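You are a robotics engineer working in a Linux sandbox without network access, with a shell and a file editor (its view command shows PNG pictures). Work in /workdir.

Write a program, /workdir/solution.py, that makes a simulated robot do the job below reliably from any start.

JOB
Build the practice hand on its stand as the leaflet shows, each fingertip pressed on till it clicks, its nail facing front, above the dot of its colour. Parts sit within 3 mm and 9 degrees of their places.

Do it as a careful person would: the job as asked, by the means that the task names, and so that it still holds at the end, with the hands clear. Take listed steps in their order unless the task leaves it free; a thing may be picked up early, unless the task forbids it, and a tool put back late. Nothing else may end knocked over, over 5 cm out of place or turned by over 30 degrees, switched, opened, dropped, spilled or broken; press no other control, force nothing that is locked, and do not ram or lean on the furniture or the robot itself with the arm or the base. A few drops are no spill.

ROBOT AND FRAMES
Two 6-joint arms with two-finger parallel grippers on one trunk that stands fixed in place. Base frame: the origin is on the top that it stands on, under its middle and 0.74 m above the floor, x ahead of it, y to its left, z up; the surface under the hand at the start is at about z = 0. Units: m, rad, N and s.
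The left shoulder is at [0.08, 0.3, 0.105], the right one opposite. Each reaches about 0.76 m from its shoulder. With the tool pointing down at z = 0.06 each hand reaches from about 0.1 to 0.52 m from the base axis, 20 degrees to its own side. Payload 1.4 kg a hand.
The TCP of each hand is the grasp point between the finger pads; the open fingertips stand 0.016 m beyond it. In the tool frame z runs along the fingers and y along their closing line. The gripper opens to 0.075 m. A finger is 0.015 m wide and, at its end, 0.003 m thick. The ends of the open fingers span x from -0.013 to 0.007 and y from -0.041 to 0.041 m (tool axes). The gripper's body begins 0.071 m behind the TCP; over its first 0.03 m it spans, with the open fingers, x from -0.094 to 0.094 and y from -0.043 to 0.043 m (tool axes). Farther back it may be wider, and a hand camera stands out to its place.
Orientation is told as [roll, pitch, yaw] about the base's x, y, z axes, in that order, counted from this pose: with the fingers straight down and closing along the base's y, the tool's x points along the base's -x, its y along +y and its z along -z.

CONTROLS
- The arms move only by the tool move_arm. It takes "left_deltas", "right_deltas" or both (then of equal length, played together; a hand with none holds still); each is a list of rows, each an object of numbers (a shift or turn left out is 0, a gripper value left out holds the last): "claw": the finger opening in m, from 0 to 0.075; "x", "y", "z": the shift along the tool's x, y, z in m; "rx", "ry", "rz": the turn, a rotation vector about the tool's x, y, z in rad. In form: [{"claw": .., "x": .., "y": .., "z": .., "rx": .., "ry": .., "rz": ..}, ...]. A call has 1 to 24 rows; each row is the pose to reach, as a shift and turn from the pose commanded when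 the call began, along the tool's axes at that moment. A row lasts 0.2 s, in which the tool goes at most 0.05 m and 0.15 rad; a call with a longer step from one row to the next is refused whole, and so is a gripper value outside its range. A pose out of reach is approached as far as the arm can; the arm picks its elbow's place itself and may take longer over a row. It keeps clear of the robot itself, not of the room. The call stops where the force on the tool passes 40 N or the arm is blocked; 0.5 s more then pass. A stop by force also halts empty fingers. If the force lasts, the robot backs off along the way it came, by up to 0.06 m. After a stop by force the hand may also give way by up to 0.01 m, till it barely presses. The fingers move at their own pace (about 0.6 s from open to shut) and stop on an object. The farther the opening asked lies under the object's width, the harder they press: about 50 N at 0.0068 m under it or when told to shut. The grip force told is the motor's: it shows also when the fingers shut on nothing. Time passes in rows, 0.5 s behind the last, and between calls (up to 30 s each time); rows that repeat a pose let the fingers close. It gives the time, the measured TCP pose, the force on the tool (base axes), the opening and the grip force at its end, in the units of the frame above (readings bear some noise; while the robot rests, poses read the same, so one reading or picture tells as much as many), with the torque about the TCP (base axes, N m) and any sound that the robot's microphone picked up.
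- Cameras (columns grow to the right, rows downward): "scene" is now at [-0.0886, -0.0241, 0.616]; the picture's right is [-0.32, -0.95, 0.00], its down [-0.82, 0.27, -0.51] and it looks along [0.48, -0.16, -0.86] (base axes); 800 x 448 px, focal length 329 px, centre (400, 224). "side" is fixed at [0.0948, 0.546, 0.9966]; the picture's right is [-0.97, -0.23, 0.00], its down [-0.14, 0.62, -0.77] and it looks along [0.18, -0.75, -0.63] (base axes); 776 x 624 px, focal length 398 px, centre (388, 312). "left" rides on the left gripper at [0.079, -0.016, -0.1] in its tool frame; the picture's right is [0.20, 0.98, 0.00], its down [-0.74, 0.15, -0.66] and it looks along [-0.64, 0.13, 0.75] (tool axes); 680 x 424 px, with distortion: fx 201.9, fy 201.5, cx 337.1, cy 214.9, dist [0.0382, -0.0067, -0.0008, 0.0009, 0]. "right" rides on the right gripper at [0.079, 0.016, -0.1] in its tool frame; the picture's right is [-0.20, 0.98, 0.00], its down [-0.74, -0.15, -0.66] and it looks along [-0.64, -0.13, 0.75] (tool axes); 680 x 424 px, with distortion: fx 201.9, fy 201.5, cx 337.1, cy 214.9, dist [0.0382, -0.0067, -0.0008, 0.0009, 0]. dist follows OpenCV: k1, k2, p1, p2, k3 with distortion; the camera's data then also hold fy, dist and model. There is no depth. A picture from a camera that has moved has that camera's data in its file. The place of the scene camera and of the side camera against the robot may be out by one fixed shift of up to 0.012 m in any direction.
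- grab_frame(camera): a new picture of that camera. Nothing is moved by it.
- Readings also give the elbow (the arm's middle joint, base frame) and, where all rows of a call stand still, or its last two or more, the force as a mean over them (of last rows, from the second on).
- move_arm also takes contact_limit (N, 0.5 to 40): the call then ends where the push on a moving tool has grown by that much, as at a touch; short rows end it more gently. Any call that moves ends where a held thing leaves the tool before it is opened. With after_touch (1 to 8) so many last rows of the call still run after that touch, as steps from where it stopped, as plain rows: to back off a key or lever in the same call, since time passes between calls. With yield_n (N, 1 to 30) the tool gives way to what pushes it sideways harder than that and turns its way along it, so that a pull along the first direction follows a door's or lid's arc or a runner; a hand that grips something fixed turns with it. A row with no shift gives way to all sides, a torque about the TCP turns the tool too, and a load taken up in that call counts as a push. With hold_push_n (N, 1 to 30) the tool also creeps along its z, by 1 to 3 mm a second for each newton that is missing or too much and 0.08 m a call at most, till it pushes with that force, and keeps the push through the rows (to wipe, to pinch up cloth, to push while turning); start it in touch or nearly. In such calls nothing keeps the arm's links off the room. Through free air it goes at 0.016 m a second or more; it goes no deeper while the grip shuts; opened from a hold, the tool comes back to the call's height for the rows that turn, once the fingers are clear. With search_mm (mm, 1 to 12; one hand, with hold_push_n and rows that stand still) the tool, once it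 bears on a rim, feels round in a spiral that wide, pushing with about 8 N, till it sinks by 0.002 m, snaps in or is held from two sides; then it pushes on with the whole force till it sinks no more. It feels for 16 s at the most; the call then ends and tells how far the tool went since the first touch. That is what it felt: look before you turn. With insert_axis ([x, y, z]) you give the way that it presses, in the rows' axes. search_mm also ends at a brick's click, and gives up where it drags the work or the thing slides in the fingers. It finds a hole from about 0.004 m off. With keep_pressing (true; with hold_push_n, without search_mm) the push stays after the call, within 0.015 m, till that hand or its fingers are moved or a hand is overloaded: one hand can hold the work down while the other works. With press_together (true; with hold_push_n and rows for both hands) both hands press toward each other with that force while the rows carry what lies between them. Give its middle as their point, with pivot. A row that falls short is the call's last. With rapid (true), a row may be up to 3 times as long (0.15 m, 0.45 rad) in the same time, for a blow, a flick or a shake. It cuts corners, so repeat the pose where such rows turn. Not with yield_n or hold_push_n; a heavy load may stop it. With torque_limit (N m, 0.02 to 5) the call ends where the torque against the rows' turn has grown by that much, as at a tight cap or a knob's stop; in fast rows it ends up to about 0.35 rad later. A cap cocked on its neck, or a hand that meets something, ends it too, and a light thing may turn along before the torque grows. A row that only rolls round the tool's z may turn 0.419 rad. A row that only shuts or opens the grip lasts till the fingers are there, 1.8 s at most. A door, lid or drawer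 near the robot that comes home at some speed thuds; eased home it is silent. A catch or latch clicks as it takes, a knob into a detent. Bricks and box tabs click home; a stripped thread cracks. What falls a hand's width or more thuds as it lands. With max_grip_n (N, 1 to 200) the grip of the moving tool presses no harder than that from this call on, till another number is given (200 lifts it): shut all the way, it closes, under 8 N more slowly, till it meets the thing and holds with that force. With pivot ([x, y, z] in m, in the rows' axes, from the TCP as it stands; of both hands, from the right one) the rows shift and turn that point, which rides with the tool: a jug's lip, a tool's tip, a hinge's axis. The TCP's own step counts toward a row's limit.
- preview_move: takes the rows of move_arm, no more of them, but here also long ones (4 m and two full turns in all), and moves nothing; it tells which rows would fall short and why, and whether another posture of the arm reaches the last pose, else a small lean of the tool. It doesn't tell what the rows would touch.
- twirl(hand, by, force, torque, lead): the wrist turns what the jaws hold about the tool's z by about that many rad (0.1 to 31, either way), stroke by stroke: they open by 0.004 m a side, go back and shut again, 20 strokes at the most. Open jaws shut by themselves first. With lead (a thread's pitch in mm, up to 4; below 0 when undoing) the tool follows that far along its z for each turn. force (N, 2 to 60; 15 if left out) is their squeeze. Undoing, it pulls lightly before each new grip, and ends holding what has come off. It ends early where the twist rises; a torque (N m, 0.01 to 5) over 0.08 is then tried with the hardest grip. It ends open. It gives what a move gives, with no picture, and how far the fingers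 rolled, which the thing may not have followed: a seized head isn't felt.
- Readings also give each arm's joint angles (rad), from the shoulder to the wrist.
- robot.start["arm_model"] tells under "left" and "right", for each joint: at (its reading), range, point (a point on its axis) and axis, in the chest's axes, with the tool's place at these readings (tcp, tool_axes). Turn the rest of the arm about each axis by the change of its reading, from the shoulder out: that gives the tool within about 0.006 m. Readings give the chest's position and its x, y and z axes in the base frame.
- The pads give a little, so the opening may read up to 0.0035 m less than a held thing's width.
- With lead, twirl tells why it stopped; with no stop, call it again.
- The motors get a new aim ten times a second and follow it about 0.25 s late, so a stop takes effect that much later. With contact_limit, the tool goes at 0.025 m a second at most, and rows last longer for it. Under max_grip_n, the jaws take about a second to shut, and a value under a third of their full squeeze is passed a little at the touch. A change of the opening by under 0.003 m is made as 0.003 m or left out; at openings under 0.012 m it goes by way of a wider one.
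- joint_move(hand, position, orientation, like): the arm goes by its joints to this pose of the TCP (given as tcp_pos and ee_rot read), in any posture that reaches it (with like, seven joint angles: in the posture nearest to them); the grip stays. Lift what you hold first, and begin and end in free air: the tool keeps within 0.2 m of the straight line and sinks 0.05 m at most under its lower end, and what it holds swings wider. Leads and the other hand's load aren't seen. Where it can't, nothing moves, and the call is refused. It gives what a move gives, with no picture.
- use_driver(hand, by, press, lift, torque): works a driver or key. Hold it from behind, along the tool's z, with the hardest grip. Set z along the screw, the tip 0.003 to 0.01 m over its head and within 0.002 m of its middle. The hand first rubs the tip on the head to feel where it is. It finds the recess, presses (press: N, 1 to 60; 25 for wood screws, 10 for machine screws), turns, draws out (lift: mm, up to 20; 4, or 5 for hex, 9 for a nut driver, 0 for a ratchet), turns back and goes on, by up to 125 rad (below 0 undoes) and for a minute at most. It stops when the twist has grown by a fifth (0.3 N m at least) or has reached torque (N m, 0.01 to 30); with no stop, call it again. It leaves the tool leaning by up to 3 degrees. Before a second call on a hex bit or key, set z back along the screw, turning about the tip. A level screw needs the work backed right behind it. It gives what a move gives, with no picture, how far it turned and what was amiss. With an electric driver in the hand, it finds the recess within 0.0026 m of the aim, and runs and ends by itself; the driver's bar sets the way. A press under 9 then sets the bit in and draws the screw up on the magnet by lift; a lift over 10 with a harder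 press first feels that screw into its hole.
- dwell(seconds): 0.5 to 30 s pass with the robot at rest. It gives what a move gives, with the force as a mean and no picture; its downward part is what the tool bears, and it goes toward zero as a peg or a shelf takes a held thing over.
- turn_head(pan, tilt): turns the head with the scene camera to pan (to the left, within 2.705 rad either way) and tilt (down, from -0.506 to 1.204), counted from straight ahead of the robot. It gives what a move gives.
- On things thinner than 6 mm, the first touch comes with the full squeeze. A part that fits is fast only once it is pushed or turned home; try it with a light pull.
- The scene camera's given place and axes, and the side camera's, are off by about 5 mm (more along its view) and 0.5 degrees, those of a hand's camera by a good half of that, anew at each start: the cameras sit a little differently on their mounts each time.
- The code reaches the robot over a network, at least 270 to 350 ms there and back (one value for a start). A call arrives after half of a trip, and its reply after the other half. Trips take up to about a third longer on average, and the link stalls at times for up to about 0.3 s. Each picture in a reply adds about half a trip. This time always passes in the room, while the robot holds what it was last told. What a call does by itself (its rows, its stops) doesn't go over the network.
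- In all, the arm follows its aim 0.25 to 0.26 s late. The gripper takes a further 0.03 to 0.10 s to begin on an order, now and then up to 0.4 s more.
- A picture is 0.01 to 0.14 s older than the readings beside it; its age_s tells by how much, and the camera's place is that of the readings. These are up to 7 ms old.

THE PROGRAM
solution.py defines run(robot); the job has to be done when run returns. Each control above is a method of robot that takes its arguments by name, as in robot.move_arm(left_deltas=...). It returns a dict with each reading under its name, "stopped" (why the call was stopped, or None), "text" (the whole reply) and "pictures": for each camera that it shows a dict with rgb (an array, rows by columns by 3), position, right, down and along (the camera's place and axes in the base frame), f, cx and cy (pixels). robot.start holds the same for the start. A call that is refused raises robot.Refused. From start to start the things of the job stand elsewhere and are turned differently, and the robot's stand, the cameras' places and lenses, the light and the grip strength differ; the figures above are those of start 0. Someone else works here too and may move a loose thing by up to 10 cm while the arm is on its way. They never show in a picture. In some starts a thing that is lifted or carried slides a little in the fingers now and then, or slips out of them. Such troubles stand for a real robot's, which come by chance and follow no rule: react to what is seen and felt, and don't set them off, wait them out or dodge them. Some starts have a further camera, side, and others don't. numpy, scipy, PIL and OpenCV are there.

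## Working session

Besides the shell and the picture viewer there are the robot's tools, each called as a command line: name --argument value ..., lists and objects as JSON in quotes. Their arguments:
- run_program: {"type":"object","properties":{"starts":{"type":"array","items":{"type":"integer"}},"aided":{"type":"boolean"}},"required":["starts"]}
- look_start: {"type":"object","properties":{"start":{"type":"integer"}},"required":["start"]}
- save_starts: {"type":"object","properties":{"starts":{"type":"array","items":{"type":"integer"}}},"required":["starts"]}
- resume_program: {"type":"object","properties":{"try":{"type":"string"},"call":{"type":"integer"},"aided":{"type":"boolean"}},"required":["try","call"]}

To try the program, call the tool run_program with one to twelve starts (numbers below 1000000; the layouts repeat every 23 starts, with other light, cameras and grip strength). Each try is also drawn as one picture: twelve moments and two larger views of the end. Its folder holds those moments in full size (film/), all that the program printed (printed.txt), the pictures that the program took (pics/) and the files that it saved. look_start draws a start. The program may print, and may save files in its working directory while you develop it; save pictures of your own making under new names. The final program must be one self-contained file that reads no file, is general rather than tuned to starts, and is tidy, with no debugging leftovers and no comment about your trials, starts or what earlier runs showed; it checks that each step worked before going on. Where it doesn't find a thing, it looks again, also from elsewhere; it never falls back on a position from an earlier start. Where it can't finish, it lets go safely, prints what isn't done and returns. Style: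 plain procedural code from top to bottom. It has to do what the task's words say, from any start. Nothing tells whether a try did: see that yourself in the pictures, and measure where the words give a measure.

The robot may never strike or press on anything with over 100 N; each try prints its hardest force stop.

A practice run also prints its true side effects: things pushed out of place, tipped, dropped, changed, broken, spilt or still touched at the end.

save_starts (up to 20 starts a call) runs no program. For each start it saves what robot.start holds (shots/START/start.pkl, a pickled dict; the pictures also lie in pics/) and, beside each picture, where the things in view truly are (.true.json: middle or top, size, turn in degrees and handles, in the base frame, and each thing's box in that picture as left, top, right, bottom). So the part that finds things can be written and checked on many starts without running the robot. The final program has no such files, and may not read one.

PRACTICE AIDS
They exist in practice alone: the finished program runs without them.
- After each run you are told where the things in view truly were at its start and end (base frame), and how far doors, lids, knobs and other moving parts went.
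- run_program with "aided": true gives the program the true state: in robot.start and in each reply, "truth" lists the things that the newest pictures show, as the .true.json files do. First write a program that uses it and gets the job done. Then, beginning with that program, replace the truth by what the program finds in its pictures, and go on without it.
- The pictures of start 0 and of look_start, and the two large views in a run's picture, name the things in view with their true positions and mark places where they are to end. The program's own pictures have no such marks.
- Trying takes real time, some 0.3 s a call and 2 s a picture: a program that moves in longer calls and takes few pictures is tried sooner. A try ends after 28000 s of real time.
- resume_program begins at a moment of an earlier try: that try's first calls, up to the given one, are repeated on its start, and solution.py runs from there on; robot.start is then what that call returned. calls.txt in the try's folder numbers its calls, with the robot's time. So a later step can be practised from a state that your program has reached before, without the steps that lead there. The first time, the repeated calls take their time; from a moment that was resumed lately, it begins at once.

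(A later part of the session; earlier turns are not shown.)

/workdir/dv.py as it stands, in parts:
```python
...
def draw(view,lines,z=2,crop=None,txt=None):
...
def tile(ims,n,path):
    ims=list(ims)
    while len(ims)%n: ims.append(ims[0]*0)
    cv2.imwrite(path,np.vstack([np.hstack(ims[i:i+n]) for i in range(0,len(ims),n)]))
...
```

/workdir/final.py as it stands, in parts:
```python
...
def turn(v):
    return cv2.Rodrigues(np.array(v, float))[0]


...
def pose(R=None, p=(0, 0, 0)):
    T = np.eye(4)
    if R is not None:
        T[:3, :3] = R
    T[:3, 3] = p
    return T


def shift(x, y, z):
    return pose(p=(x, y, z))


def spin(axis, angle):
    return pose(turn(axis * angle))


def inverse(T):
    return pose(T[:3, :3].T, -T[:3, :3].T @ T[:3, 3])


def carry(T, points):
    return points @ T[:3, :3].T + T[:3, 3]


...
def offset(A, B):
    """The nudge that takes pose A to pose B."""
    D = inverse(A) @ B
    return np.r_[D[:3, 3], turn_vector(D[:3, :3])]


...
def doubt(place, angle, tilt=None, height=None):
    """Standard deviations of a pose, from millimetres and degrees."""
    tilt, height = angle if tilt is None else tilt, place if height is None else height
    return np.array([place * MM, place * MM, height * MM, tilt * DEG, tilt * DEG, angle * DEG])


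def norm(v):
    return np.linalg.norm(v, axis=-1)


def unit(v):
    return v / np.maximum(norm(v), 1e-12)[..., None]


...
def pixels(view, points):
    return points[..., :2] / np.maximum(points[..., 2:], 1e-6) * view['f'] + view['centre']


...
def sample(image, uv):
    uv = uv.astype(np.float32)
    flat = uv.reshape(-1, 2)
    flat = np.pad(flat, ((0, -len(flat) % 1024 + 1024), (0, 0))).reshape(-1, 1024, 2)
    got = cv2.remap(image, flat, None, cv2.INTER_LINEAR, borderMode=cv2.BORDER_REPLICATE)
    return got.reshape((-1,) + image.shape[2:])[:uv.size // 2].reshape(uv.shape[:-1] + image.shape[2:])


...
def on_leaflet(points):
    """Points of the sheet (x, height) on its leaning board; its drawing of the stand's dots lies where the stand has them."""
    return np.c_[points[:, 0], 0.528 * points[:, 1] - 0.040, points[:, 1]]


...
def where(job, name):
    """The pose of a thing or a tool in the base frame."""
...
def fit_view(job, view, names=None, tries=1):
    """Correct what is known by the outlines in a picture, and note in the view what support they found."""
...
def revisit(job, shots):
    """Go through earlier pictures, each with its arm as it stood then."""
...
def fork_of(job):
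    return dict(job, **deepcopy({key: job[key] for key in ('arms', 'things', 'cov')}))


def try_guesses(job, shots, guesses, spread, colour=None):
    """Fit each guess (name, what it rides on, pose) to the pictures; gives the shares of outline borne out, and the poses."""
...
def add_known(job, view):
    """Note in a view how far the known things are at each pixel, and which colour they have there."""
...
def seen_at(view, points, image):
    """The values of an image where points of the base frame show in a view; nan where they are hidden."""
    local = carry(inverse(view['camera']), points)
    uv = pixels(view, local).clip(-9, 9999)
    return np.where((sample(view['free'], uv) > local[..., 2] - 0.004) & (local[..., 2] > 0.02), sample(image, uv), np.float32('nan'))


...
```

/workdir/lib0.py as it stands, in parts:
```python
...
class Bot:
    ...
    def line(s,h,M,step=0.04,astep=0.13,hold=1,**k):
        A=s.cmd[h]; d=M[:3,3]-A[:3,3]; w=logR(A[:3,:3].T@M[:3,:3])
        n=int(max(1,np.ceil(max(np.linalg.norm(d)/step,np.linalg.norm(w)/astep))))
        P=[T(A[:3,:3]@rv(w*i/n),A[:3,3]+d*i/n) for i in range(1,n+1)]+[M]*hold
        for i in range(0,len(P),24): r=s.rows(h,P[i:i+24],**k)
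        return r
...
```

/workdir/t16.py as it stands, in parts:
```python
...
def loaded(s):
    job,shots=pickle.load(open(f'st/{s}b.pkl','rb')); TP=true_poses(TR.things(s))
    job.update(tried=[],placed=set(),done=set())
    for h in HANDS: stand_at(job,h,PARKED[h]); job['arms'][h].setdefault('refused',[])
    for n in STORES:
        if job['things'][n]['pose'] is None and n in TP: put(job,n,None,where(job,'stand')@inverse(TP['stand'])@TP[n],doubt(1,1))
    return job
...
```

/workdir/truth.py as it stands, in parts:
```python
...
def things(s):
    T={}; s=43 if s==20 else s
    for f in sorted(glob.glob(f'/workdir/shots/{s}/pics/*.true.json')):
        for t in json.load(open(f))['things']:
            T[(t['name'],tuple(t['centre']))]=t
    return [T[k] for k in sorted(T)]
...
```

```bash
cd /workdir && export OMP_NUM_THREADS=1 OPENBLAS_NUM_THREADS=1 && cat > t37.py <<'E'
exec(open('/workdir/rs.py').read())
def leaflet_error(job,s):
    T={TN.get(t['name'],t['name']):t for t in TR.things(s)}; t=T['practice hand leaflet']; st=T['stand']
    true=inverse(pose(turn(EZ*st['yaw']*DEG),[*st['centre'][:2],0]))@pose(turn(EZ*t['yaw']*DEG),[*t['centre'][:2],0])
    est=inverse(where(job,'stand'))@where(job,'leaflet')@shift(-.123,.0444,0); d=offset(true,est)
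    return '%5.1f %5.1f yaw %5.1f'%(d[0]*1e3,d[1]*1e3,d[5]/DEG),t['size'],t['centre'][2]
if __name__=='__main__':
  for s in range(23):
    job=loaded(s)
    try: print(s,*leaflet_error(job,s))
    except KeyError as e: print(s,e)
E
python3 t37.py; cat src/c_sight.py src/d_view.py
```

```text
0 'practice hand leaflet'
1   4.3   0.8 yaw  -0.9 [0.42, 0.193, 0.265] 0.133
2  -0.4   3.6 yaw   0.5 [0.42, 0.193, 0.265] 0.133
3 'practice hand leaflet'
4 'practice hand leaflet'
5 'practice hand leaflet'
6 'practice hand leaflet'
7  -1.8   4.1 yaw  -0.8 [0.42, 0.193, 0.265] 0.133
8  -0.0   1.9 yaw  -0.2 [0.42, 0.193, 0.265] 0.133
9   1.8   1.5 yaw  -0.5 [0.42, 0.193, 0.265] 0.133
10 'practice hand leaflet'
11  -0.5   0.1 yaw  -0.2 [0.42, 0.193, 0.265] 0.133
12   1.5   1.7 yaw  -0.5 [0.42, 0.193, 0.265] 0.133
13 'practice hand leaflet'
14  -1.2   4.5 yaw   0.4 [0.42, 0.193, 0.265] 0.133
15   3.3   1.4 yaw  -0.3 [0.42, 0.193, 0.265] 0.133
16  -4.8   1.2 yaw   0.8 [0.42, 0.193, 0.265] 0.133
17   5.5   8.1 yaw  -3.3 [0.42, 0.193, 0.265] 0.133
18   2.3   1.3 yaw  -0.2 [0.42, 0.193, 0.265] 0.133
19   0.8  -0.6 yaw  -0.2 [0.42, 0.193, 0.265] 0.133
20   6.4   9.8 yaw  -4.2 [0.42, 0.193, 0.265] 0.133
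21 'practice hand leaflet'
22   1.4   3.9 yaw  -1.8 [0.42, 0.193, 0.265] 0.133


# ---------------------------------------------------------------- solids

def ring(z, a, b, r, x=0.0, y=0.0, n=6):
    """A rectangle of half sides a, b with corners rounded by r (mm), at height z."""
    t = np.concatenate([np.linspace(k, k + 1, n + 1) for k in range(4)]) * np.pi / 2
    sx, sy = np.repeat([1, -1, -1, 1], n + 1), np.repeat([1, 1, -1, -1], n + 1)
    return np.c_[x + sx * (a - r) + r * np.cos(t), y + sy * (b - r) + r * np.sin(t), z + 0 * t] * MM


def solid(pieces, marks=()):
    """Convex pieces (colour, points) and marks (colour, colour around it, closed outline, lean).

    A mark with a lean is an edge of a hole's chamfer, which shows only from its front (1) or its back (-1).
    """
    corners, planes, first, edges, faces, colours = [], [], [], [], [], []
    for colour, points in pieces:
        hull = ConvexHull(points)
        _, keep, face = np.unique(hull.equations.round(5), axis=0, return_index=True, return_inverse=True)
        face = face.ravel() + sum(map(len, planes))
        first.append(sum(map(len, planes)))
        planes.append(hull.equations[keep])
        for k in range(3):
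            other = hull.neighbors[:, k]
            real = face < face[other]
            edges.append(np.delete(hull.simplices, k, 1)[real] + sum(map(len, corners)))
            faces.append(np.c_[face, face[other]][real])
            colours += [(colour, -1)] * real.sum()
        corners.append(points)
    bulk = np.vstack(corners)
    planes = np.vstack(planes)
    faces = np.vstack(faces)
    normals = [planes[faces]]
    for colour, around, line, lean in marks:
        up = unit(np.cross(line - line.mean(0), np.roll(line, -1, 0) - line.mean(0)).sum(0))
        k = np.arange(len(line))
        edges.append(np.c_[k, np.roll(k, -1)] + sum(map(len, corners)))
        inward = np.cross(up, unit(np.roll(line, -1, 0) - line))
        both = np.stack([up + 0 * line, lean * (up + inward) if lean else up + 0 * line], 1)
        normals.append(np.concatenate([both, -(both * line[:, None]).sum(2, keepdims=True)], 2))
        colours += [(colour, around)] * len(line)
        corners.append(line)
    centre = (bulk.min(0) + bulk.max(0)) / 2
    return dict(corners=np.vstack(corners), bulk=bulk, planes=planes, first=np.array(first), edges=np.vstack(edges),
                sides=np.concatenate(normals), edge_colours=np.array(colours), colours=np.array([c for c, _ in pieces]),
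                centre=centre, radius=norm(bulk - centre).max())


def cast(shape, eye, rays):
    """Depth at which each ray from eye enters the shape (inf if it misses) and the colour met there."""
    depth, colour = np.full(len(rays), np.inf), np.full(len(rays), -1)
    to = shape['centre'] - eye
    near = np.flatnonzero(norm(np.cross(unit(rays), to)) < shape['radius'])
    if len(near):
        planes = shape['planes'].astype(np.float32)
        slope = rays[near].astype(np.float32) @ planes[:, :3].T
        t = -(planes[:, :3] @ eye + planes[:, 3]).astype(np.float32) / np.where(slope == 0, np.float32(1e-12), slope)
        enter = np.maximum.reduceat(np.where(slope < 0, t, -np.inf), shape['first'], 1)
        leave = np.minimum.reduceat(np.where(slope >= 0, t, np.inf), shape['first'], 1)
        enter = np.where((enter < leave) & (enter > 0), enter, np.inf)
        depth[near], colour[near] = enter.min(1), shape['colours'][enter.argmin(1)]
    return depth, colour


def cast_all(placed, rays):
    """Depth, colour and number of the nearest of the placed shapes (shape, pose in the camera's frame)."""
    depth, colour, owner = np.full(len(rays), np.inf), np.full(len(rays), -1), np.full(len(rays), -1)
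    for k, (shape, T) in enumerate(placed):
        d, c = cast(shape, -T[:3, :3].T @ T[:3, 3], rays @ T[:3, :3])
        nearer = d < depth
        depth[nearer], colour[nearer], owner[nearer] = d[nearer], c[nearer], k
    return depth, colour, owner


def pixels(view, points):
    return points[..., :2] / np.maximum(points[..., 2:], 1e-6) * view['f'] + view['centre']


def rays_at(view, uv):
    return np.concatenate([(uv - view['centre']) / view['f'], np.ones(uv.shape[:-1] + (1,))], -1)


def in_picture(view, uv, border=0):
    h, w = view['valid'].shape
    u, v = np.rint(np.clip(uv, -1, 9999)).astype(int).T
    inside = (u >= 0) & (u < w) & (v >= 0) & (v < h)
    return inside & (view['valid'][v.clip(0, h - 1), u.clip(0, w - 1)] > border)


def outline(view, placed, k, spacing=3.0):
    """Points on the visible outline and marks of placed shape k, with what lies on either side of them."""
    shape, T = placed[k]
    eye = -T[:3, :3].T @ T[:3, 3]
    facing = shape['sides'][..., :3] @ eye + shape['sides'][..., 3] > 0
    mark = shape['edge_colours'][:, 1] >= 0
    chosen = np.flatnonzero(np.where(mark, facing.all(1), facing[:, 0] != facing[:, 1]))
    a, b = shape['corners'][shape['edges'][chosen].T]
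    middle = (a + b) / 2 - eye
    length = np.cumsum(norm(np.cross(b - a, unit(middle))) / np.maximum(norm(middle), 0.04)) * view['f'].mean()
    at = np.arange(spacing / 2, length[-1], spacing) if len(length) else np.zeros(0)
    e = np.searchsorted(length, at)
    start = np.r_[0, length][e]
    part = (at - start) / (length[e] - start)
    local = a[e] + part[:, None] * (b - a)[e]
    point = carry(T, local)
    uv = pixels(view, point)
    keep = (point[:, 2] > 0.02) & in_picture(view, uv, 4)
    e, part, local, point, uv = e[keep], part[keep], local[keep], point[keep], uv[keep]
    along, edge = unit((b - a)[e]), chosen[e]
    sides = shape['sides'][edge, :, :3]
    outward = np.where(mark[edge, None], np.cross(along, sides[:, 0]), sides.sum(1))
    tangent = unit(pixels(view, carry(T, local + 1e-4 * along)) - uv)
    normal = np.c_[tangent[:, 1], -tangent[:, 0]]
    normal *= np.sign(((pixels(view, carry(T, local + 1e-4 * outward)) - uv) * normal).sum(1))[:, None]
    inner, outer = shape['edge_colours'][edge].T
    depth, colour, owner = cast_all(placed, rays_at(view, np.vstack([uv - normal, uv + 2.5 * normal])))
    n = len(uv)
    own = (owner[:n] == k) & ((colour[:n] == inner) | mark[edge]) & (depth[:n] > point[:, 2] - np.where(mark[edge], 0.006, 0.02))
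    free = np.where(mark[edge], (owner[n:] == k) & (depth[n:] > point[:, 2] - 0.006) | (depth[n:] > point[:, 2]),
                    (colour[n:] != inner) & ((depth[n:] > point[:, 2] - 0.002) | (owner[n:] == k)))
    keep = own & free
    found = dict(local=local, uv=uv, normal=normal, inner=inner, outer=np.where(mark[edge], outer, colour[n:]), edge=edge, part=part)
    return {key: value[keep] for key, value in found.items()}


def sample(image, uv):
    uv = uv.astype(np.float32)
    flat = uv.reshape(-1, 2)
    flat = np.pad(flat, ((0, -len(flat) % 1024 + 1024), (0, 0))).reshape(-1, 1024, 2)
    got = cv2.remap(image, flat, None, cv2.INTER_LINEAR, borderMode=cv2.BORDER_REPLICATE)
    return got.reshape((-1,) + image.shape[2:])[:uv.size // 2].reshape(uv.shape[:-1] + image.shape[2:])


def edge_profiles(view, line, reach):
    """For each outline point, the steps of colour along its normal: their places (px) and how well they suit."""
    steps = np.arange(-reach - 3, reach + 3.25, 0.5)
    uv = line['uv'][:, None] + steps[:, None] * line['normal'][:, None]
    aside = line['normal'][:, None, ::-1] * [0.8, -0.8]
    colour = sum(sample(view['rgb'], uv + k * aside) for k in (-1, 0, 1)) / 3
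    like = np.zeros(uv.shape[:2], np.float32)
    for c in np.unique(line['inner']):
        like[line['inner'] == c] = sample(view['like'][c], uv[line['inner'] == c])
    inner, outer = (like[:, :-12] + like[:, 2:-10]) / 2, (like[:, 10:-2] + like[:, 12:]) / 2
    change = unit(colour[:, 10:-2] - colour[:, 2:-10])
    slope = colour[:, 2:] - colour[:, :-2]
    before, here, after = [(slope[:, k:slope.shape[1] - 10 + k] * change).sum(-1) for k in (4, 5, 6)]
    strength = norm(slope)
    peak = (strength[:, 5:-5] >= strength[:, 4:-6]) & (strength[:, 5:-5] > strength[:, 6:-4])
    fine = np.clip((after - before) / np.maximum(2 * (2 * here - before - after), 1e-6), -1, 1)
    any_step = 0.3 * ((line['inner'] == STEEL) & (line['outer'] != SKIN))[:, None]
    suit = peak * np.clip(inner - outer, any_step, 1) * np.clip(here / 0.04, 0, 1)
    best = np.argsort(-suit, 1)[:, :3]
    return np.take_along_axis(steps[6:-6] + 0.5 * fine, best, 1), np.take_along_axis(suit, best, 1)


def pixel_slopes(view, T, line):
    """How far each outline point moves along its normal (px) as its shape, at T in the camera, is nudged."""
    point = carry(T, line['local'])
    nf = line['normal'] * view['f']
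    own = np.c_[nf, -(nf * point[:, :2]).sum(1) / point[:, 2]] / point[:, 2:] @ T[:3, :3]
    return np.c_[own, np.cross(line['local'], own)]


# ---------------------------------------------------------------- pictures

SKIN, GREY, PURPLE, WHITE, DARK, RED, PINK, YELLOW, TEAL, BLUE, HOLE, STEEL = range(12)
HUES = {SKIN: (-35, 24, 0.06, 0.16), RED: (7, 17, 0.4, 0.7), PINK: (28, 19, 0.15, 0.35), YELLOW: (-82, 22, 0.25, 0.6),
        TEAL: (178, 25, 0.2, 0.5), BLUE: (127, 25, 0.3, 0.55)}


def ramp(x, low, high):
    return np.clip((x - low) / (high - low), 0, 1)


def table_tint(picture):
    """The colour cast of a camera, from the bright surfaces in its picture."""
    rgb = picture['rgb'][8:230:4, ::4].reshape(-1, 3) + 4.0
    rgb = rgb[rgb[:, 1] >= np.percentile(rgb[:, 1], 60)]
    return np.median(rgb / rgb[:, 1:2], 0)


def prepare(picture, tint):
    """The picture without distortion and colour cast, with a map of likeness for each colour."""
    f = np.array([picture['f'], picture.get('fy', picture['f'])])
    centre = np.array([picture['cx'], picture['cy']]) - 0.5
    K = np.array([[f[0], 0, centre[0]], [0, f[1], centre[1]], [0, 0, 1]])
    h, w = picture['rgb'].shape[:2]
    u, v = cv2.initUndistortRectifyMap(K, np.array(picture.get('dist', np.zeros(5)), float), None, K, (w, h), cv2.CV_32FC1)
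    rgb = cv2.remap((picture['rgb'] + np.float32(4)) / tint.astype(np.float32), u, v, cv2.INTER_CUBIC, borderMode=cv2.BORDER_REPLICATE)
    rgb = np.maximum(rgb, 1) / np.percentile(rgb[:h // 2:3, ::3, 1], 90)
    red, green, blue = np.log(cv2.GaussianBlur(rgb, (0, 0), 0.6)).transpose(2, 0, 1)
    depth, hue = cv2.cartToPolar(red - green, blue - green, angleInDegrees=True)
    like = {c: ramp(abs((hue - middle + 180) % 360 - 180), width, width / 2) * ramp(depth, low, high)
            for c, (middle, width, low, high) in HUES.items()}
    like.update(dict.fromkeys((GREY, PURPLE, DARK, HOLE), -4 * green))
    like.update({WHITE: 4 * green, STEEL: -like[SKIN]})
    valid = np.minimum(np.minimum(u, w - 1 - u), np.minimum(v - 2, h - 1 - v))
    return dict(rgb=rgb, like=like, valid=valid, f=f, centre=centre, hue=hue, depth=depth)
```

```bash
cd /workdir && cat src/f_track.py; cat dv.py
```

```text
# ---------------------------------------------------------------- what is known, and how well

OFFSETS, FOOTING, MOUNTING, DRIFT = (slice(k, k + 6) for k in range(0, 24, 6))
ARM_DOUBT = np.array([12, 6, 10, 25, 28, 36, 6, 3, 2, 3, 3, 0, 2.5, 1.5, 4, 3, 3, 3, 0.8, 0.7, 0.7, 1.5, 1.5, 1.5]) * 0.001
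EDGE_BIAS = 0.25
IN_SOCKET = doubt(0.3, 1.5, tilt=0.9, height=0.25)


def new_job(robot):
    job = dict(robot=robot, arms={}, things={}, room=[], clutter=np.zeros((1, 1), np.float32), random=np.random.default_rng(0), clicks=0,
               placed=set(), done=set(), surveys=0, tried=[])
    for k, hand in enumerate(HANDS):
        job['arms'][hand] = dict(at=slice(24 * k, 24 * k + 24), fix=np.zeros(24), way=np.zeros(6), lag=np.array([-PLAY, PLAY]),
                                 effort=np.zeros(6), aim=None, aim_known=False, last_look=None, tints=[], holds=None, refused=[])
    for k, name in enumerate(SHAPES):
        job['things'][name] = dict(at=slice(48 + 6 * k, 54 + 6 * k), on=None, pose=None)
    job['cov'] = np.diag(np.r_[ARM_DOUBT, ARM_DOUBT, np.zeros(6 * len(SHAPES))] ** 2)
    note(job, robot.start)
    return job


def note(job, reading):
    job['reading'] = reading
    job['clicks'] += any(line.startswith('heard') and ('snap' in line or 'click' in line) for line in reading['text'].split('\n'))
    for hand, arm in job['arms'].items():
        arm['read'] = backward(FOOT[hand], read_tool(reading, hand))
        arm['sag'] = sag(arm['read'], arm['effort'])
        arm['gap'] = reading[hand + '_finger_gap']


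def foot_of(job, hand):
    return nudged(FOOT[hand], FOOT_LEAN + job['arms'][hand]['fix'][FOOTING])


def misreading(arm):
    return arm['fix'][OFFSETS] + arm['fix'][DRIFT]


def joints_of(job, hand):
    """The angles at which the links truly stand."""
    arm = job['arms'][hand]
    return arm['read'] + arm['sag'] - BACKLASH * arm['way'] + misreading(arm)


def mount_of(job, hand):
    return nudged(MOUNT[hand], job['arms'][hand]['fix'][MOUNTING])


def where(job, name):
    """The pose of a thing or a tool in the base frame."""
    if name is None:
        return np.eye(4)
    if name in HANDS:
        return forward(foot_of(job, name), joints_of(job, name))
    return where(job, job['things'][name]['on']) @ job['things'][name]['pose']


def camera_of(job, hand):
    return where(job, hand) @ mount_of(job, hand)


def slopes_of(job, name, T):
    """How pose T, which rides on a thing or a tool, is nudged by each of the unknowns."""
    slopes = np.zeros((6, len(job['cov'])))
    if name in HANDS:
        foot, own = foot_of(job, name), slopes[:, job['arms'][name]['at']]
        own[:, OFFSETS] = own[:, DRIFT] = joint_slopes(foot, joints_of(job, name), T)
        own[:, FOOTING] = swing(foot, T)
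    elif name is not None:
        slopes = slopes_of(job, job['things'][name]['on'], T)
        slopes[:, job['things'][name]['at']] = swing(where(job, name), T)
    return slopes


def slopes_in_camera(job, hand, name):
    T = where(job, name)
    slopes = slopes_of(job, name, T) - slopes_of(job, hand, T)
    slopes[:, job['arms'][hand]['at']][:, MOUNTING] -= swing(camera_of(job, hand), T)
    return slopes


def put(job, name, on, T, spread):
    """Take a thing to be at T on another one (None: in the base frame), whatever was known of it before."""
    thing = job['things'][name]
    thing.update(on=on, pose=T, seat=T, play=spread)
    job['cov'][thing['at']] = job['cov'][:, thing['at']] = 0
    loosen(job, name, spread)


def forget(job, name):
    put(job, name, None, None, np.zeros(6))


def loosen(job, name, spread):
    at = job['things'][name]['at']
    job['cov'][at, at] += np.diag(spread ** 2)


def fade(job, at, kept, spread):
    """Keep only a share of what is known of some unknowns; the rest of their spread comes anew."""
    job['cov'][at] *= kept
    job['cov'][:, at] *= kept
    job['cov'][at, at] += np.diag((1 - kept ** 2) * spread ** 2)


def shake(job, name, kept=0.8):
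    """A touch may have moved a part within the play of its socket, and also all that it stands on."""
    while name in SEATS and job['things'][name]['seat'] is not None:
        thing = job['things'][name]
        thing['pose'] = nudged(thing['seat'], kept * offset(thing['seat'], thing['pose']))
        fade(job, thing['at'], kept, thing['play'])
        name = thing['on']
    if name in PLATES:
        loosen(job, name, doubt(0.3, 0.2, 0, 0))


def hand_over(job, name, on):
    """From now on the thing rides on another one, or on a tool; it stays where it is."""
    thing, T = job['things'][name], where(job, name)
    change = np.eye(len(job['cov']))
    change[thing['at']] = slopes_of(job, name, T) - slopes_of(job, on, T)
    job['cov'] = change @ job['cov'] @ change.T
    thing.update(on=on, pose=inverse(where(job, on)) @ T, seat=None)


def known(job):
    return [name for name, thing in job['things'].items() if thing['pose'] is not None]


def snapshot(job):
    return {hand: job['arms'][hand]['fix'] for hand in HANDS}, {name: job['things'][name]['pose'] for name in known(job)}


def restore(job, saved, change):
    for hand, fix in saved[0].items():
        job['arms'][hand]['fix'] = fix + change[job['arms'][hand]['at']]
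    for name, T in saved[1].items():
        job['things'][name]['pose'] = nudged(T, change[job['things'][name]['at']])


def scene_in_camera(job, hand):
    """The known things, then the hand's own gripper, each with its pose in the camera's frame."""
    tool = inverse(mount_of(job, hand))
    world = tool @ inverse(where(job, hand))
    jaws = [(JAWS[side], tool @ shift(0, side * job['arms'][hand]['gap'] / 2, 0)) for side in (-1, 1)]
    return [(SHAPES[name], world @ where(job, name)) for name in known(job)] + jaws + [(GRIPPER, tool)]


def nearest_steps(line, expected, width):
    """Of each outline point's colour steps the one that suits best near the expected place, and its weight."""
    weight = line['suit'] * np.exp(-0.5 * ((line['steps'] - expected[:, None]) / width) ** 2)
    best = weight.argmax(1)[:, None]
    return np.take_along_axis(line['steps'], best, 1)[:, 0], np.take_along_axis(weight, best, 1)[:, 0]


def trace(view, placed, k, width):
    """The outline of placed shape k with the colour steps found near it; None if too little of it shows."""
    shape, T = placed[k]
    size = shape['radius'] / max(norm(carry(T, shape['centre'])), 0.05) * view['f'][0]
    line = outline(view, placed, k, np.clip(size / 14, 1.2, 5) * (1.5 if width > 2 else 1))
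    if len(line['uv']) < 8:
        return None
    line['steps'], line['suit'] = edge_profiles(view, line, int(2 * width + 2))
    line['slopes'] = pixel_slopes(view, T, line)
    return line


def backing(view, placed, k):
    """How many points of a placed shape's outline a view shows, and how many of them it bears out."""
    line = trace(view, placed, k, 1.2)
    return (0, 0) if line is None else (len(line['uv']), nearest_steps(line, np.zeros(len(line['uv'])), 1.2)[1].sum())


def share_of(counts):
    return counts[..., 1] / (counts[..., 0] + 10)


def fit_round(job, view, slopes, widths, change):
    """One round of matching outlines to a picture: the new change of the unknowns, its gain and the outlines."""
    placed, order = scene_in_camera(job, view['hand']), known(job)
    lines = {name: trace(view, placed, order.index(name), width) for name, width in widths.items()}
    lines = {name: line for name, line in lines.items() if line is not None}
    if not lines:
        return change, 0 * job['cov'], lines
    A = np.vstack([slopes[name] for name in lines])
    spread, better = job['cov'] @ A.T, change
    for _ in range(3):
        firmness, pull = np.zeros((len(A), len(A))), np.zeros(len(A))
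        for k, (name, line) in enumerate(lines.items()):
            J, at = line['slopes'], slice(6 * k, 6 * k + 6)
            step, weight = nearest_steps(line, J @ slopes[name] @ (better - change), widths[name])
            line['weight'], line['support'] = weight, weight.mean()
            weight = weight * ramp(weight.mean(), 0.12, 0.3) / widths[name] ** 2
            unbiased = weight[:, None] * (J - weight @ J / (weight.sum() + EDGE_BIAS ** -2))
            H = unbiased.T @ J
            blur = np.linalg.inv(np.eye(6) + H @ SHAPES[name]['blur'])
            firmness[at, at], pull[at] = blur @ H, blur @ unbiased.T @ step
        gain = spread @ np.linalg.inv(np.eye(len(A)) + firmness @ A @ spread)
        better = gain @ (pull + firmness @ A @ change)
    return better, gain @ firmness @ spread.T, lines


def fit_view(job, view, names=None, tries=1):
    """Correct what is known by the outlines in a picture, and note in the view what support they found."""
    hand, order = view['hand'], known(job)
    placed, slopes, spreads = scene_in_camera(job, hand), {}, {}
    for name in order if names is None else names:
        shape, T = placed[order.index(name)]
        points = carry(T, shape['bulk'][::5])
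        if norm(points).min() < 0.6 and (in_picture(view, pixels(view, points)) & (points[:, 2] > 0.02)).any():
            slopes[name] = slopes_in_camera(job, hand, name)
            spread = np.sqrt(np.diag(slopes[name] @ job['cov'] @ slopes[name].T))
            spreads[name] = norm([spread[:3].max(), spread[3:5].max() * shape['radius'], 0.0008]) / max(norm(points).mean(), 0.08) * view['f'][0]
    saved, results = snapshot(job), []
    rounds = int(np.clip(2.5 + 2 * np.log(max([1, *spreads.values()])), 2, 7))
    for attempt in range(tries):
        change = job['random'].multivariate_normal(np.zeros(len(job['cov'])), job['cov'] * (attempt > 0), method='eigh', check_valid='ignore')
        for k in range(rounds):
            restore(job, saved, change)
            widths = {name: np.clip(1.2 + 1.3 * spread, 0.8, 12) ** (1 - k / (rounds - 1)) * 0.8 ** (k / (rounds - 1)) for name, spread in spreads.items()}
            change, gained, lines = fit_round(job, view, slopes, widths, change)
        results.append((sum(line['weight'].sum() for line in lines.values()), change, gained, lines))
    _, change, gained, lines = max(results, key=lambda result: result[0])
    restore(job, saved, change)
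    job['cov'] = job['cov'] - (gained + gained.T) / 2
    view.update(lines=lines, camera=camera_of(job, hand))


def correct(job, slopes, error, noise):
    """Correct what is known by one measurement."""
    gain = job['cov'] @ slopes.T @ np.linalg.inv(slopes @ job['cov'] @ slopes.T + noise)
    restore(job, snapshot(job), gain @ error)
    gained = gain @ slopes @ job['cov']
    job['cov'] = job['cov'] - (gained + gained.T) / 2


def stance(job, hand):
    return {key: job['arms'][hand][key] for key in ('read', 'sag', 'way', 'gap')}


def take_shot(job, hand):
    """A picture of a hand's camera, taken with the arm at rest, and how the arm stood."""
    for _ in range(3):
        picture = job['robot'].grab_frame(camera=hand)['pictures'][hand]
        if norm(offset(read_tool(job['reading'], hand) @ MOUNT[hand], camera_as_told(picture))[3:]) < 0.006:
            break
        note(job, job['robot'].dwell(seconds=0.5))
    job['arms'][hand]['tints'].append(table_tint(picture))
    return dict(hand=hand, picture=picture, stance=stance(job, hand))


def drift(job):
    """What the readings were last off by holds the less, the farther the arms have gone since."""
    for arm in job['arms'].values():
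        kept = np.exp(-0.05 - norm(arm['read'] - arm['last_look']) / 0.4) if arm['last_look'] is not None else 0
        fade(job, slice(arm['at'].start + DRIFT.start, arm['at'].stop), kept, ARM_DOUBT[DRIFT])
        arm.update(fix=np.r_[arm['fix'][:DRIFT.start], kept * arm['fix'][DRIFT]], last_look=arm['read'])


def view_of(job, shot):
    drift(job)
    hand = shot['hand']
    return dict(prepare(shot['picture'], np.median(job['arms'][hand]['tints'], 0)), hand=hand, shot=shot, camera=camera_of(job, hand))


def revisit(job, shots):
    """Go through earlier pictures, each with its arm as it stood then."""
    now = {hand: stance(job, hand) for hand in HANDS}
    try:
        for shot in shots:
            job['arms'][shot['hand']].update(shot['stance'])
            yield view_of(job, shot)
    finally:
        for hand in HANDS:
            job['arms'][hand].update(now[hand])


def look(job, hand, names=None, tries=1):
    view = view_of(job, take_shot(job, hand))
    fit_view(job, view, names, tries)
    return view


def support(view, name):
    """The share of a thing's outline that a view bore out; 1 if too little of it shows to tell."""
    line = view['lines'].get(name)
    return 1.0 if line is None or len(line['uv']) < 25 else line['weight'].mean()


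def fork_of(job):
    return dict(job, **deepcopy({key: job[key] for key in ('arms', 'things', 'cov')}))


def try_guesses(job, shots, guesses, spread, colour=None):
    """Fit each guess (name, what it rides on, pose) to the pictures; gives the shares of outline borne out, and the poses."""
    forks = [fork_of(job) for _ in guesses]
    for fork, guess in zip(forks, guesses):
        put(fork, *guess, spread)
    for _ in range(2):
        counts = np.zeros((len(forks), 2))
        for view in revisit(job, shots):
            for fork, (name, _, _), count in zip(forks, guesses, counts):
                fork['arms'][view['hand']].update(stance(job, view['hand']))
                drift(fork)
                fit_view(fork, view, [name])
                for line in view['lines'].values():
                    weight = line['weight'] if colour is None else line['weight'][line['inner'] == colour]
                    count += len(weight), weight.sum()
    return share_of(counts), [fork['things'][name]['pose'] for fork, (name, _, _) in zip(forks, guesses)]


def find_roll(job, shots, name):
    """A finger is nearly round, so its turn about itself is told by its steel ends alone."""
    thing, angles = job['things'][name], np.arange(-90, 90, 6) * DEG
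    shares, _ = try_guesses(job, shots, [(name, thing['on'], thing['pose'] @ spin(EZ, angle)) for angle in angles], doubt(1, 0.2, tilt=2), STEEL)
    shares = ndimage.gaussian_filter1d(shares, 1.2, mode='wrap')
    peak = np.angle(np.exp(2j * angles) @ np.maximum(shares - 0.6 * shares.max() - 0.4 * shares.min(), 0) ** 2) / 2
    thing['pose'] = thing['pose'] @ spin(EZ, peak)


def stir(job, name, frame, spread):
    """Let a thing have moved, by a spread that is given in the axes of a frame."""
    at, change = job['things'][name]['at'], swing(frame, where(job, name)) * spread
    job['cov'][at, at] += change @ change.T


def search_near(job, view, name, frame, spread):
    """See whether a picture bears a thing out clearly better a little way from where it is taken to be."""
    fork, trial = fork_of(job), dict(view)
    stir(fork, name, frame, spread)
    fit_view(fork, trial, [name], 14)
    if name in trial['lines'] and len(trial['lines'][name]['uv']) > 25:
        before, after = (np.array([len(each['lines'][name]['uv']), each['lines'][name]['weight'].sum()]) for each in (view, trial))
        if share_of(after) > 1.12 * share_of(before) + 1.1 / np.sqrt(after[0]):
            job['things'][name]['pose'] = fork['things'][name]['pose']
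            stir(job, name, frame, spread / 3)
            return True
    return False
"dev loader: execs src pieces + drawing helpers"
import glob,pickle,sys,time,json,os
for _f in sorted(glob.glob('/workdir/src/*.py')): exec(compile(open(_f).read(),_f,'exec'))
np.set_printoptions(precision=3,suppress=True,linewidth=220)
def draw(view,lines,z=2,crop=None,txt=None):
    im=(np.clip(view['rgb'][:,:,::-1]*.85,0,1)**.8*255).astype(np.uint8)
    x0=y0=0
    if crop is not None:
        x0,y0,w,h=[int(c) for c in crop]; x0=int(np.clip(x0,0,im.shape[1]-w)); y0=int(np.clip(y0,0,im.shape[0]-h)); im=im[y0:y0+h,x0:x0+w]
    im=cv2.resize(im,None,fx=z,fy=z,interpolation=cv2.INTER_CUBIC)
    for l in (lines.values() if isinstance(lines,dict) else lines):
        for i,uv in enumerate(l['uv']):
            c=(0,220,0) if 'weight' not in l or l['weight'][i]>.2 else (0,0,255)
            p=((uv-[x0,y0]+0.5)*z-0.5)
            if z>=2.5: cv2.circle(im,(int(p[0]*16),int(p[1]*16)),12,c,-1,cv2.LINE_AA,4)
            else: cv2.circle(im,(int(round(p[0])),int(round(p[1]))),0,c,-1)
    if txt is not None: cv2.putText(im,str(txt),(5,20),0,0.55,(0,0,255),2)
    return im
def tile(ims,n,path):
    ims=list(ims)
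    while len(ims)%n: ims.append(ims[0]*0)
    cv2.imwrite(path,np.vstack([np.hstack(ims[i:i+n]) for i in range(0,len(ims),n)]))
TN={'hand stand':'stand','practice little finger':'little finger','practice finger':'finger','practice long finger':'long finger','practice thumb':'thumb','wrist piece':'wrist','palm piece':'palm','finger holder':'finger holder','palm holder':'palm holder',**{c+' fingertip':c+' tip' for c in('red','pink','yellow','teal','blue')}}
def true_poses(things):
    "upright things only are right"
    out={}
    for t in things:
        n=TN.get(t['name'])
        if 'leaflet' in t['name']: out['leaflet']=pose(turn(EZ*t['yaw']*DEG),[*t['centre'][:2],.024])@shift(.123,-.0444,0)
        if n is None: continue
        c=np.array(t['centre']); R=turn(EZ*t['yaw']*DEG)
        z=PLATES[n]*MM if n in PLATES else t['foot_top_z'][0]+(0 if n in TIPS else .016 if n=='wrist' else .02 if n=='palm' else .014)
        T=pose(R,[c[0],c[1],z])
        if n=='palm': T=T@shift(-0.0126,0,0)
        if n=='finger': out.setdefault('_f',[]).append(T)
        elif t['tilt']<12: out[n]=T
    if 'finger holder' in out:
        for T in out.get('_f',[]): out['index finger' if (inverse(out['finger holder'])@T)[0,3]>0 else 'ring finger']=T
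    out.pop('_f',0)
    return out
def seed_truth(job,things,spread=1.):
    TP=true_poses(things)
    for n in PLATES:
        if n in TP: put(job,n,None,TP[n],doubt(spread,spread/2,0.05,0.1))
    for n,T in TP.items():
        if n in PLATES: continue
        on,S=STORES[n]
        if on not in TP: continue
        if norm((TP[on]@S)[:3,3]-T[:3,3])<.004: put(job,n,on,S,doubt(.4,1.5,.7,.2))
        else: put(job,n,None,T,doubt(1.5,3,5 if n=='wrist' else 1,1))
```

```bash
cd /workdir && export OMP_NUM_THREADS=1 OPENBLAS_NUM_THREADS=1 && cat > t38.py <<'E'
exec(open('/workdir/rs.py').read())
exec(open('/workdir/t37.py').read().split('\n',1)[1].split('if __name__')[0])
s=int(sys.argv[1]); job=loaded(s); j0,shots=pickle.load(open(f'st/{s}b.pkl','rb'))
for sh in shots:
    if sh['picture']['rgb'].ndim<3: sh['picture']['rgb']=cv2.imdecode(sh['picture']['rgb'],1)
ims=[]
for v in revisit(job,shots):
    fork=fork_of(job); fit_view(fork,v)
    if 'leaflet' in v['lines']:
        l=v['lines']['leaflet']; print(len(l['uv']),l['weight'].mean(),norm(v['camera'][:3,3]-where(job,'leaflet')[:3,3]),leaflet_error(fork,s)[0]); ims.append(draw(v,{'l':l},1.2))
tile(ims[:4],2,'v/a.png')
E
python3 t38.py 20
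```

```text
18 0.3963698146112003 0.6299390535609479   6.4   9.8 yaw  -4.2
78 0.16252886779631054 0.46307963145928266   6.3   9.9 yaw  -4.2
37 0.2400984838488819 0.49392354063163413   6.4   9.9 yaw  -4.2
100 0.3467215681418436 0.49901879078887157   6.4   9.8 yaw  -4.2
113 0.15998590303385074 0.46038878561589675   6.4   9.8 yaw  -4.2
```

View /workdir/v/a.png

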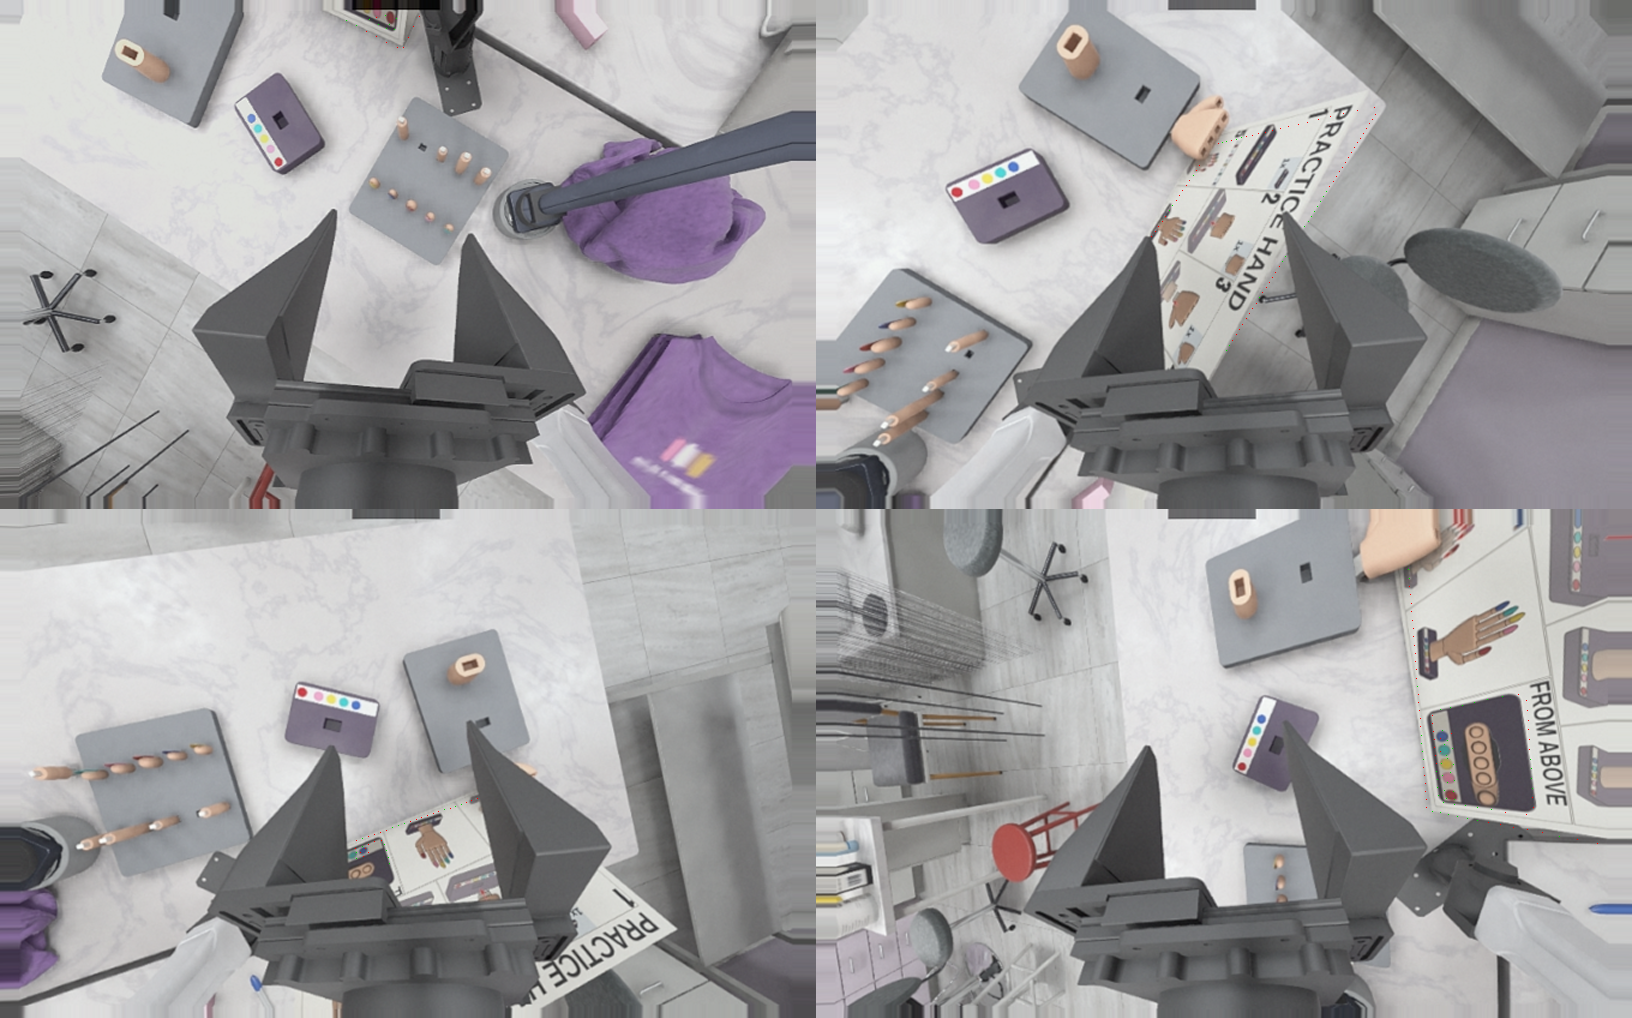

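```bash
cd /workdir && export OMP_NUM_THREADS=1 OPENBLAS_NUM_THREADS=1 && cat > t39.py <<'E'
exec(open('/workdir/rs.py').read())
exec(open('/workdir/t37.py').read().split('\n',1)[1].split('if __name__')[0])
for s in eval(sys.argv[1]):
    job=loaded(s); j0,shots=pickle.load(open(f'st/{s}b.pkl','rb'))
    for sh in shots:
        if sh['picture']['rgb'].ndim<3: sh['picture']['rgb']=cv2.imdecode(sh['picture']['rgb'],1)
    t0=time.time(); T=where(job,'leaflet')
    shares,poses=try_guesses(job,shots,[('leaflet',None,T@spin(EZ,a*DEG)) for a in (-6,-4,-2,0,2,4,6)],doubt(2,.7,.05,.1))
    print(s,shares,[round(offset(T,p)[5]/DEG,1) for p in poses],'%.0fs'%(time.time()-t0))
    try:
        a=leaflet_error(job,s)[0]; put(job,'leaflet',None,poses[shares.argmax()],doubt(2,.7,.05,.1)); print('   ',a,'->',leaflet_error(job,s)[0])
    except KeyError: pass
E
(python3 t39.py '[20,17,22,2,7,14,16]' > o1 &  python3 t39.py '[0,3,4,5,6,10,21]' > o2; wait); sed 's/np.float64//g' o1 o2
```

```text
20 [0.099 0.149 0.171 0.233 0.251 0.249 0.235] [(-5.8), (-3.9), (-1.9), (-0.1), (1.6), (3.3), (5.3)] 2s
      6.4   9.8 yaw  -4.2 ->   4.4   5.9 yaw  -2.5
17 [0.108 0.141 0.181 0.246 0.285 0.217 0.241] [(-5.6), (-3.9), (-1.7), (0.2), (2.3), (3.5), (5.5)] 1s
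      5.5   8.1 yaw  -3.3 ->   3.3   4.1 yaw  -1.0
22 [0.14  0.156 0.18  0.264 0.251 0.265 0.212] [(-6.0), (-3.7), (-1.6), (0.2), (1.9), (3.3), (5.4)] 2s
      1.4   3.9 yaw  -1.8 ->  -2.1  -2.9 yaw   1.5
2 [0.154 0.203 0.207 0.327 0.187 0.215 0.181] [(-6.0), (-3.9), (-1.9), (0.1), (1.3), (3.6), (5.6)] 2s
     -0.4   3.6 yaw   0.5 ->  -0.3   3.4 yaw   0.5
7 [0.117 0.149 0.178 0.219 0.202 0.205 0.161] [(-6.0), (-3.9), (-2.1), (0.0), (1.3), (3.8), (5.9)] 1s
     -1.8   4.1 yaw  -0.8 ->  -1.3   3.6 yaw  -0.8
14 [0.155 0.187 0.181 0.232 0.195 0.181 0.139] [(-6.0), (-4.1), (-2.2), (-0.0), (1.6), (3.7), (5.9)] 2s
     -1.2   4.5 yaw   0.4 ->  -0.9   3.9 yaw   0.4
16 [0.147 0.198 0.287 0.272 0.237 0.279 0.211] [(-5.7), (-3.7), (-1.9), (-0.2), (1.8), (3.6), (5.6)] 2s
     -4.8   1.2 yaw   0.8 ->  -2.0   4.5 yaw  -1.0
0 [0.194 0.286 0.381 0.469 0.344 0.291 0.205] [(-5.5), (-2.9), (-1.3), (-0.2), (1.1), (2.9), (4.8)] 2s
3 [0.204 0.269 0.39  0.481 0.367 0.28  0.21 ] [(-5.4), (-3.2), (-1.2), (-0.1), (0.9), (2.9), (4.8)] 2s
4 [0.201 0.279 0.394 0.435 0.323 0.272 0.202] [(-5.7), (-2.9), (-1.1), (-0.2), (0.9), (2.6), (4.7)] 2s
5 [0.197 0.253 0.391 0.419 0.362 0.278 0.196] [(-5.0), (-3.2), (-1.0), (-0.0), (0.7), (2.5), (4.4)] 2s
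6 [0.116 0.113 0.118 0.109 0.111 0.133 0.126] [(-6.0), (-3.7), (-1.6), (0.1), (2.0), (3.9), (5.9)] 2s
10 [0.097 0.092 0.121 0.198 0.114 0.113 0.105] [(-5.9), (-4.0), (-2.0), (-0.5), (1.7), (4.1), (6.1)] 2s
21 [0.202 0.22  0.294 0.328 0.271 0.249 0.197] [(-5.3), (-3.4), (-1.4), (-0.1), (1.8), (3.5), (5.6)] 1s
```

```bash
cd /workdir && export OMP_NUM_THREADS=1 OPENBLAS_NUM_THREADS=1 && cat > t40.py <<'E'
exec(open('/workdir/rs.py').read())
x,h=np.meshgrid(np.arange(-345,100,.3),np.arange(250,-34,-.3)); acc=[]
for s in (0,3,4,5,11,19,8,1):
    job=loaded(s); j0,shots=pickle.load(open(f'st/{s}b.pkl','rb'))
    for sh in shots:
        if sh['picture']['rgb'].ndim<3: sh['picture']['rgb']=cv2.imdecode(sh['picture']['rgb'],1)
    P=carry(where(job,'leaflet'),on_leaflet(np.c_[x.ravel(),h.ravel()]*MM)).reshape(x.shape+(3,))
    n=where(job,'leaflet')[:3,:3]@unit(np.array([0,-1,.528]))
    for v in revisit(job,shots):
        add_known(job,v); im=np.stack([seen_at(v,P+.004*n,np.ones_like(v['depth']))*sample(v['rgb'][...,c].copy(),pixels(v,carry(inverse(v['camera']),P)).clip(-9,9999)) for c in range(3)],-1)
        d=v['camera'][:3,3]-P; w=np.maximum(unit(d)@n,0)**2/norm(d)**4*np.isfinite(im[...,0])
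        if w.max()>0: acc.append((np.nan_to_num(im).astype(np.float32),(w**2).astype(np.float32)))
im=sum(a*w[...,None] for a,w in acc)/(sum(w for a,w in acc)[...,None]+1e-9)
im=(np.clip(im[...,::-1]*.85,0,1)*255).astype(np.uint8).copy()
for X in range(-340,100,20): u=int((X+345)/.3); cv2.line(im,(u,0),(u,im.shape[0]),(255,120,0),1) if X%100==0 else cv2.line(im,(u,0),(u,12),(255,0,0),1); cv2.putText(im,str(X),(u-12,24),0,.4,(255,0,0))
for H in range(-20,250,20): v=int((250-H)/.3); cv2.line(im,(0,v),(12 if H%100 else im.shape[1],v),(255,120,0),1); cv2.putText(im,str(H),(14,v+4),0,.4,(255,0,0))
cv2.imwrite('v/a.png',im); cv2.imwrite('v/sheet.png',im); print(len(acc))
E
python3 t40.py
```

```text
78
```

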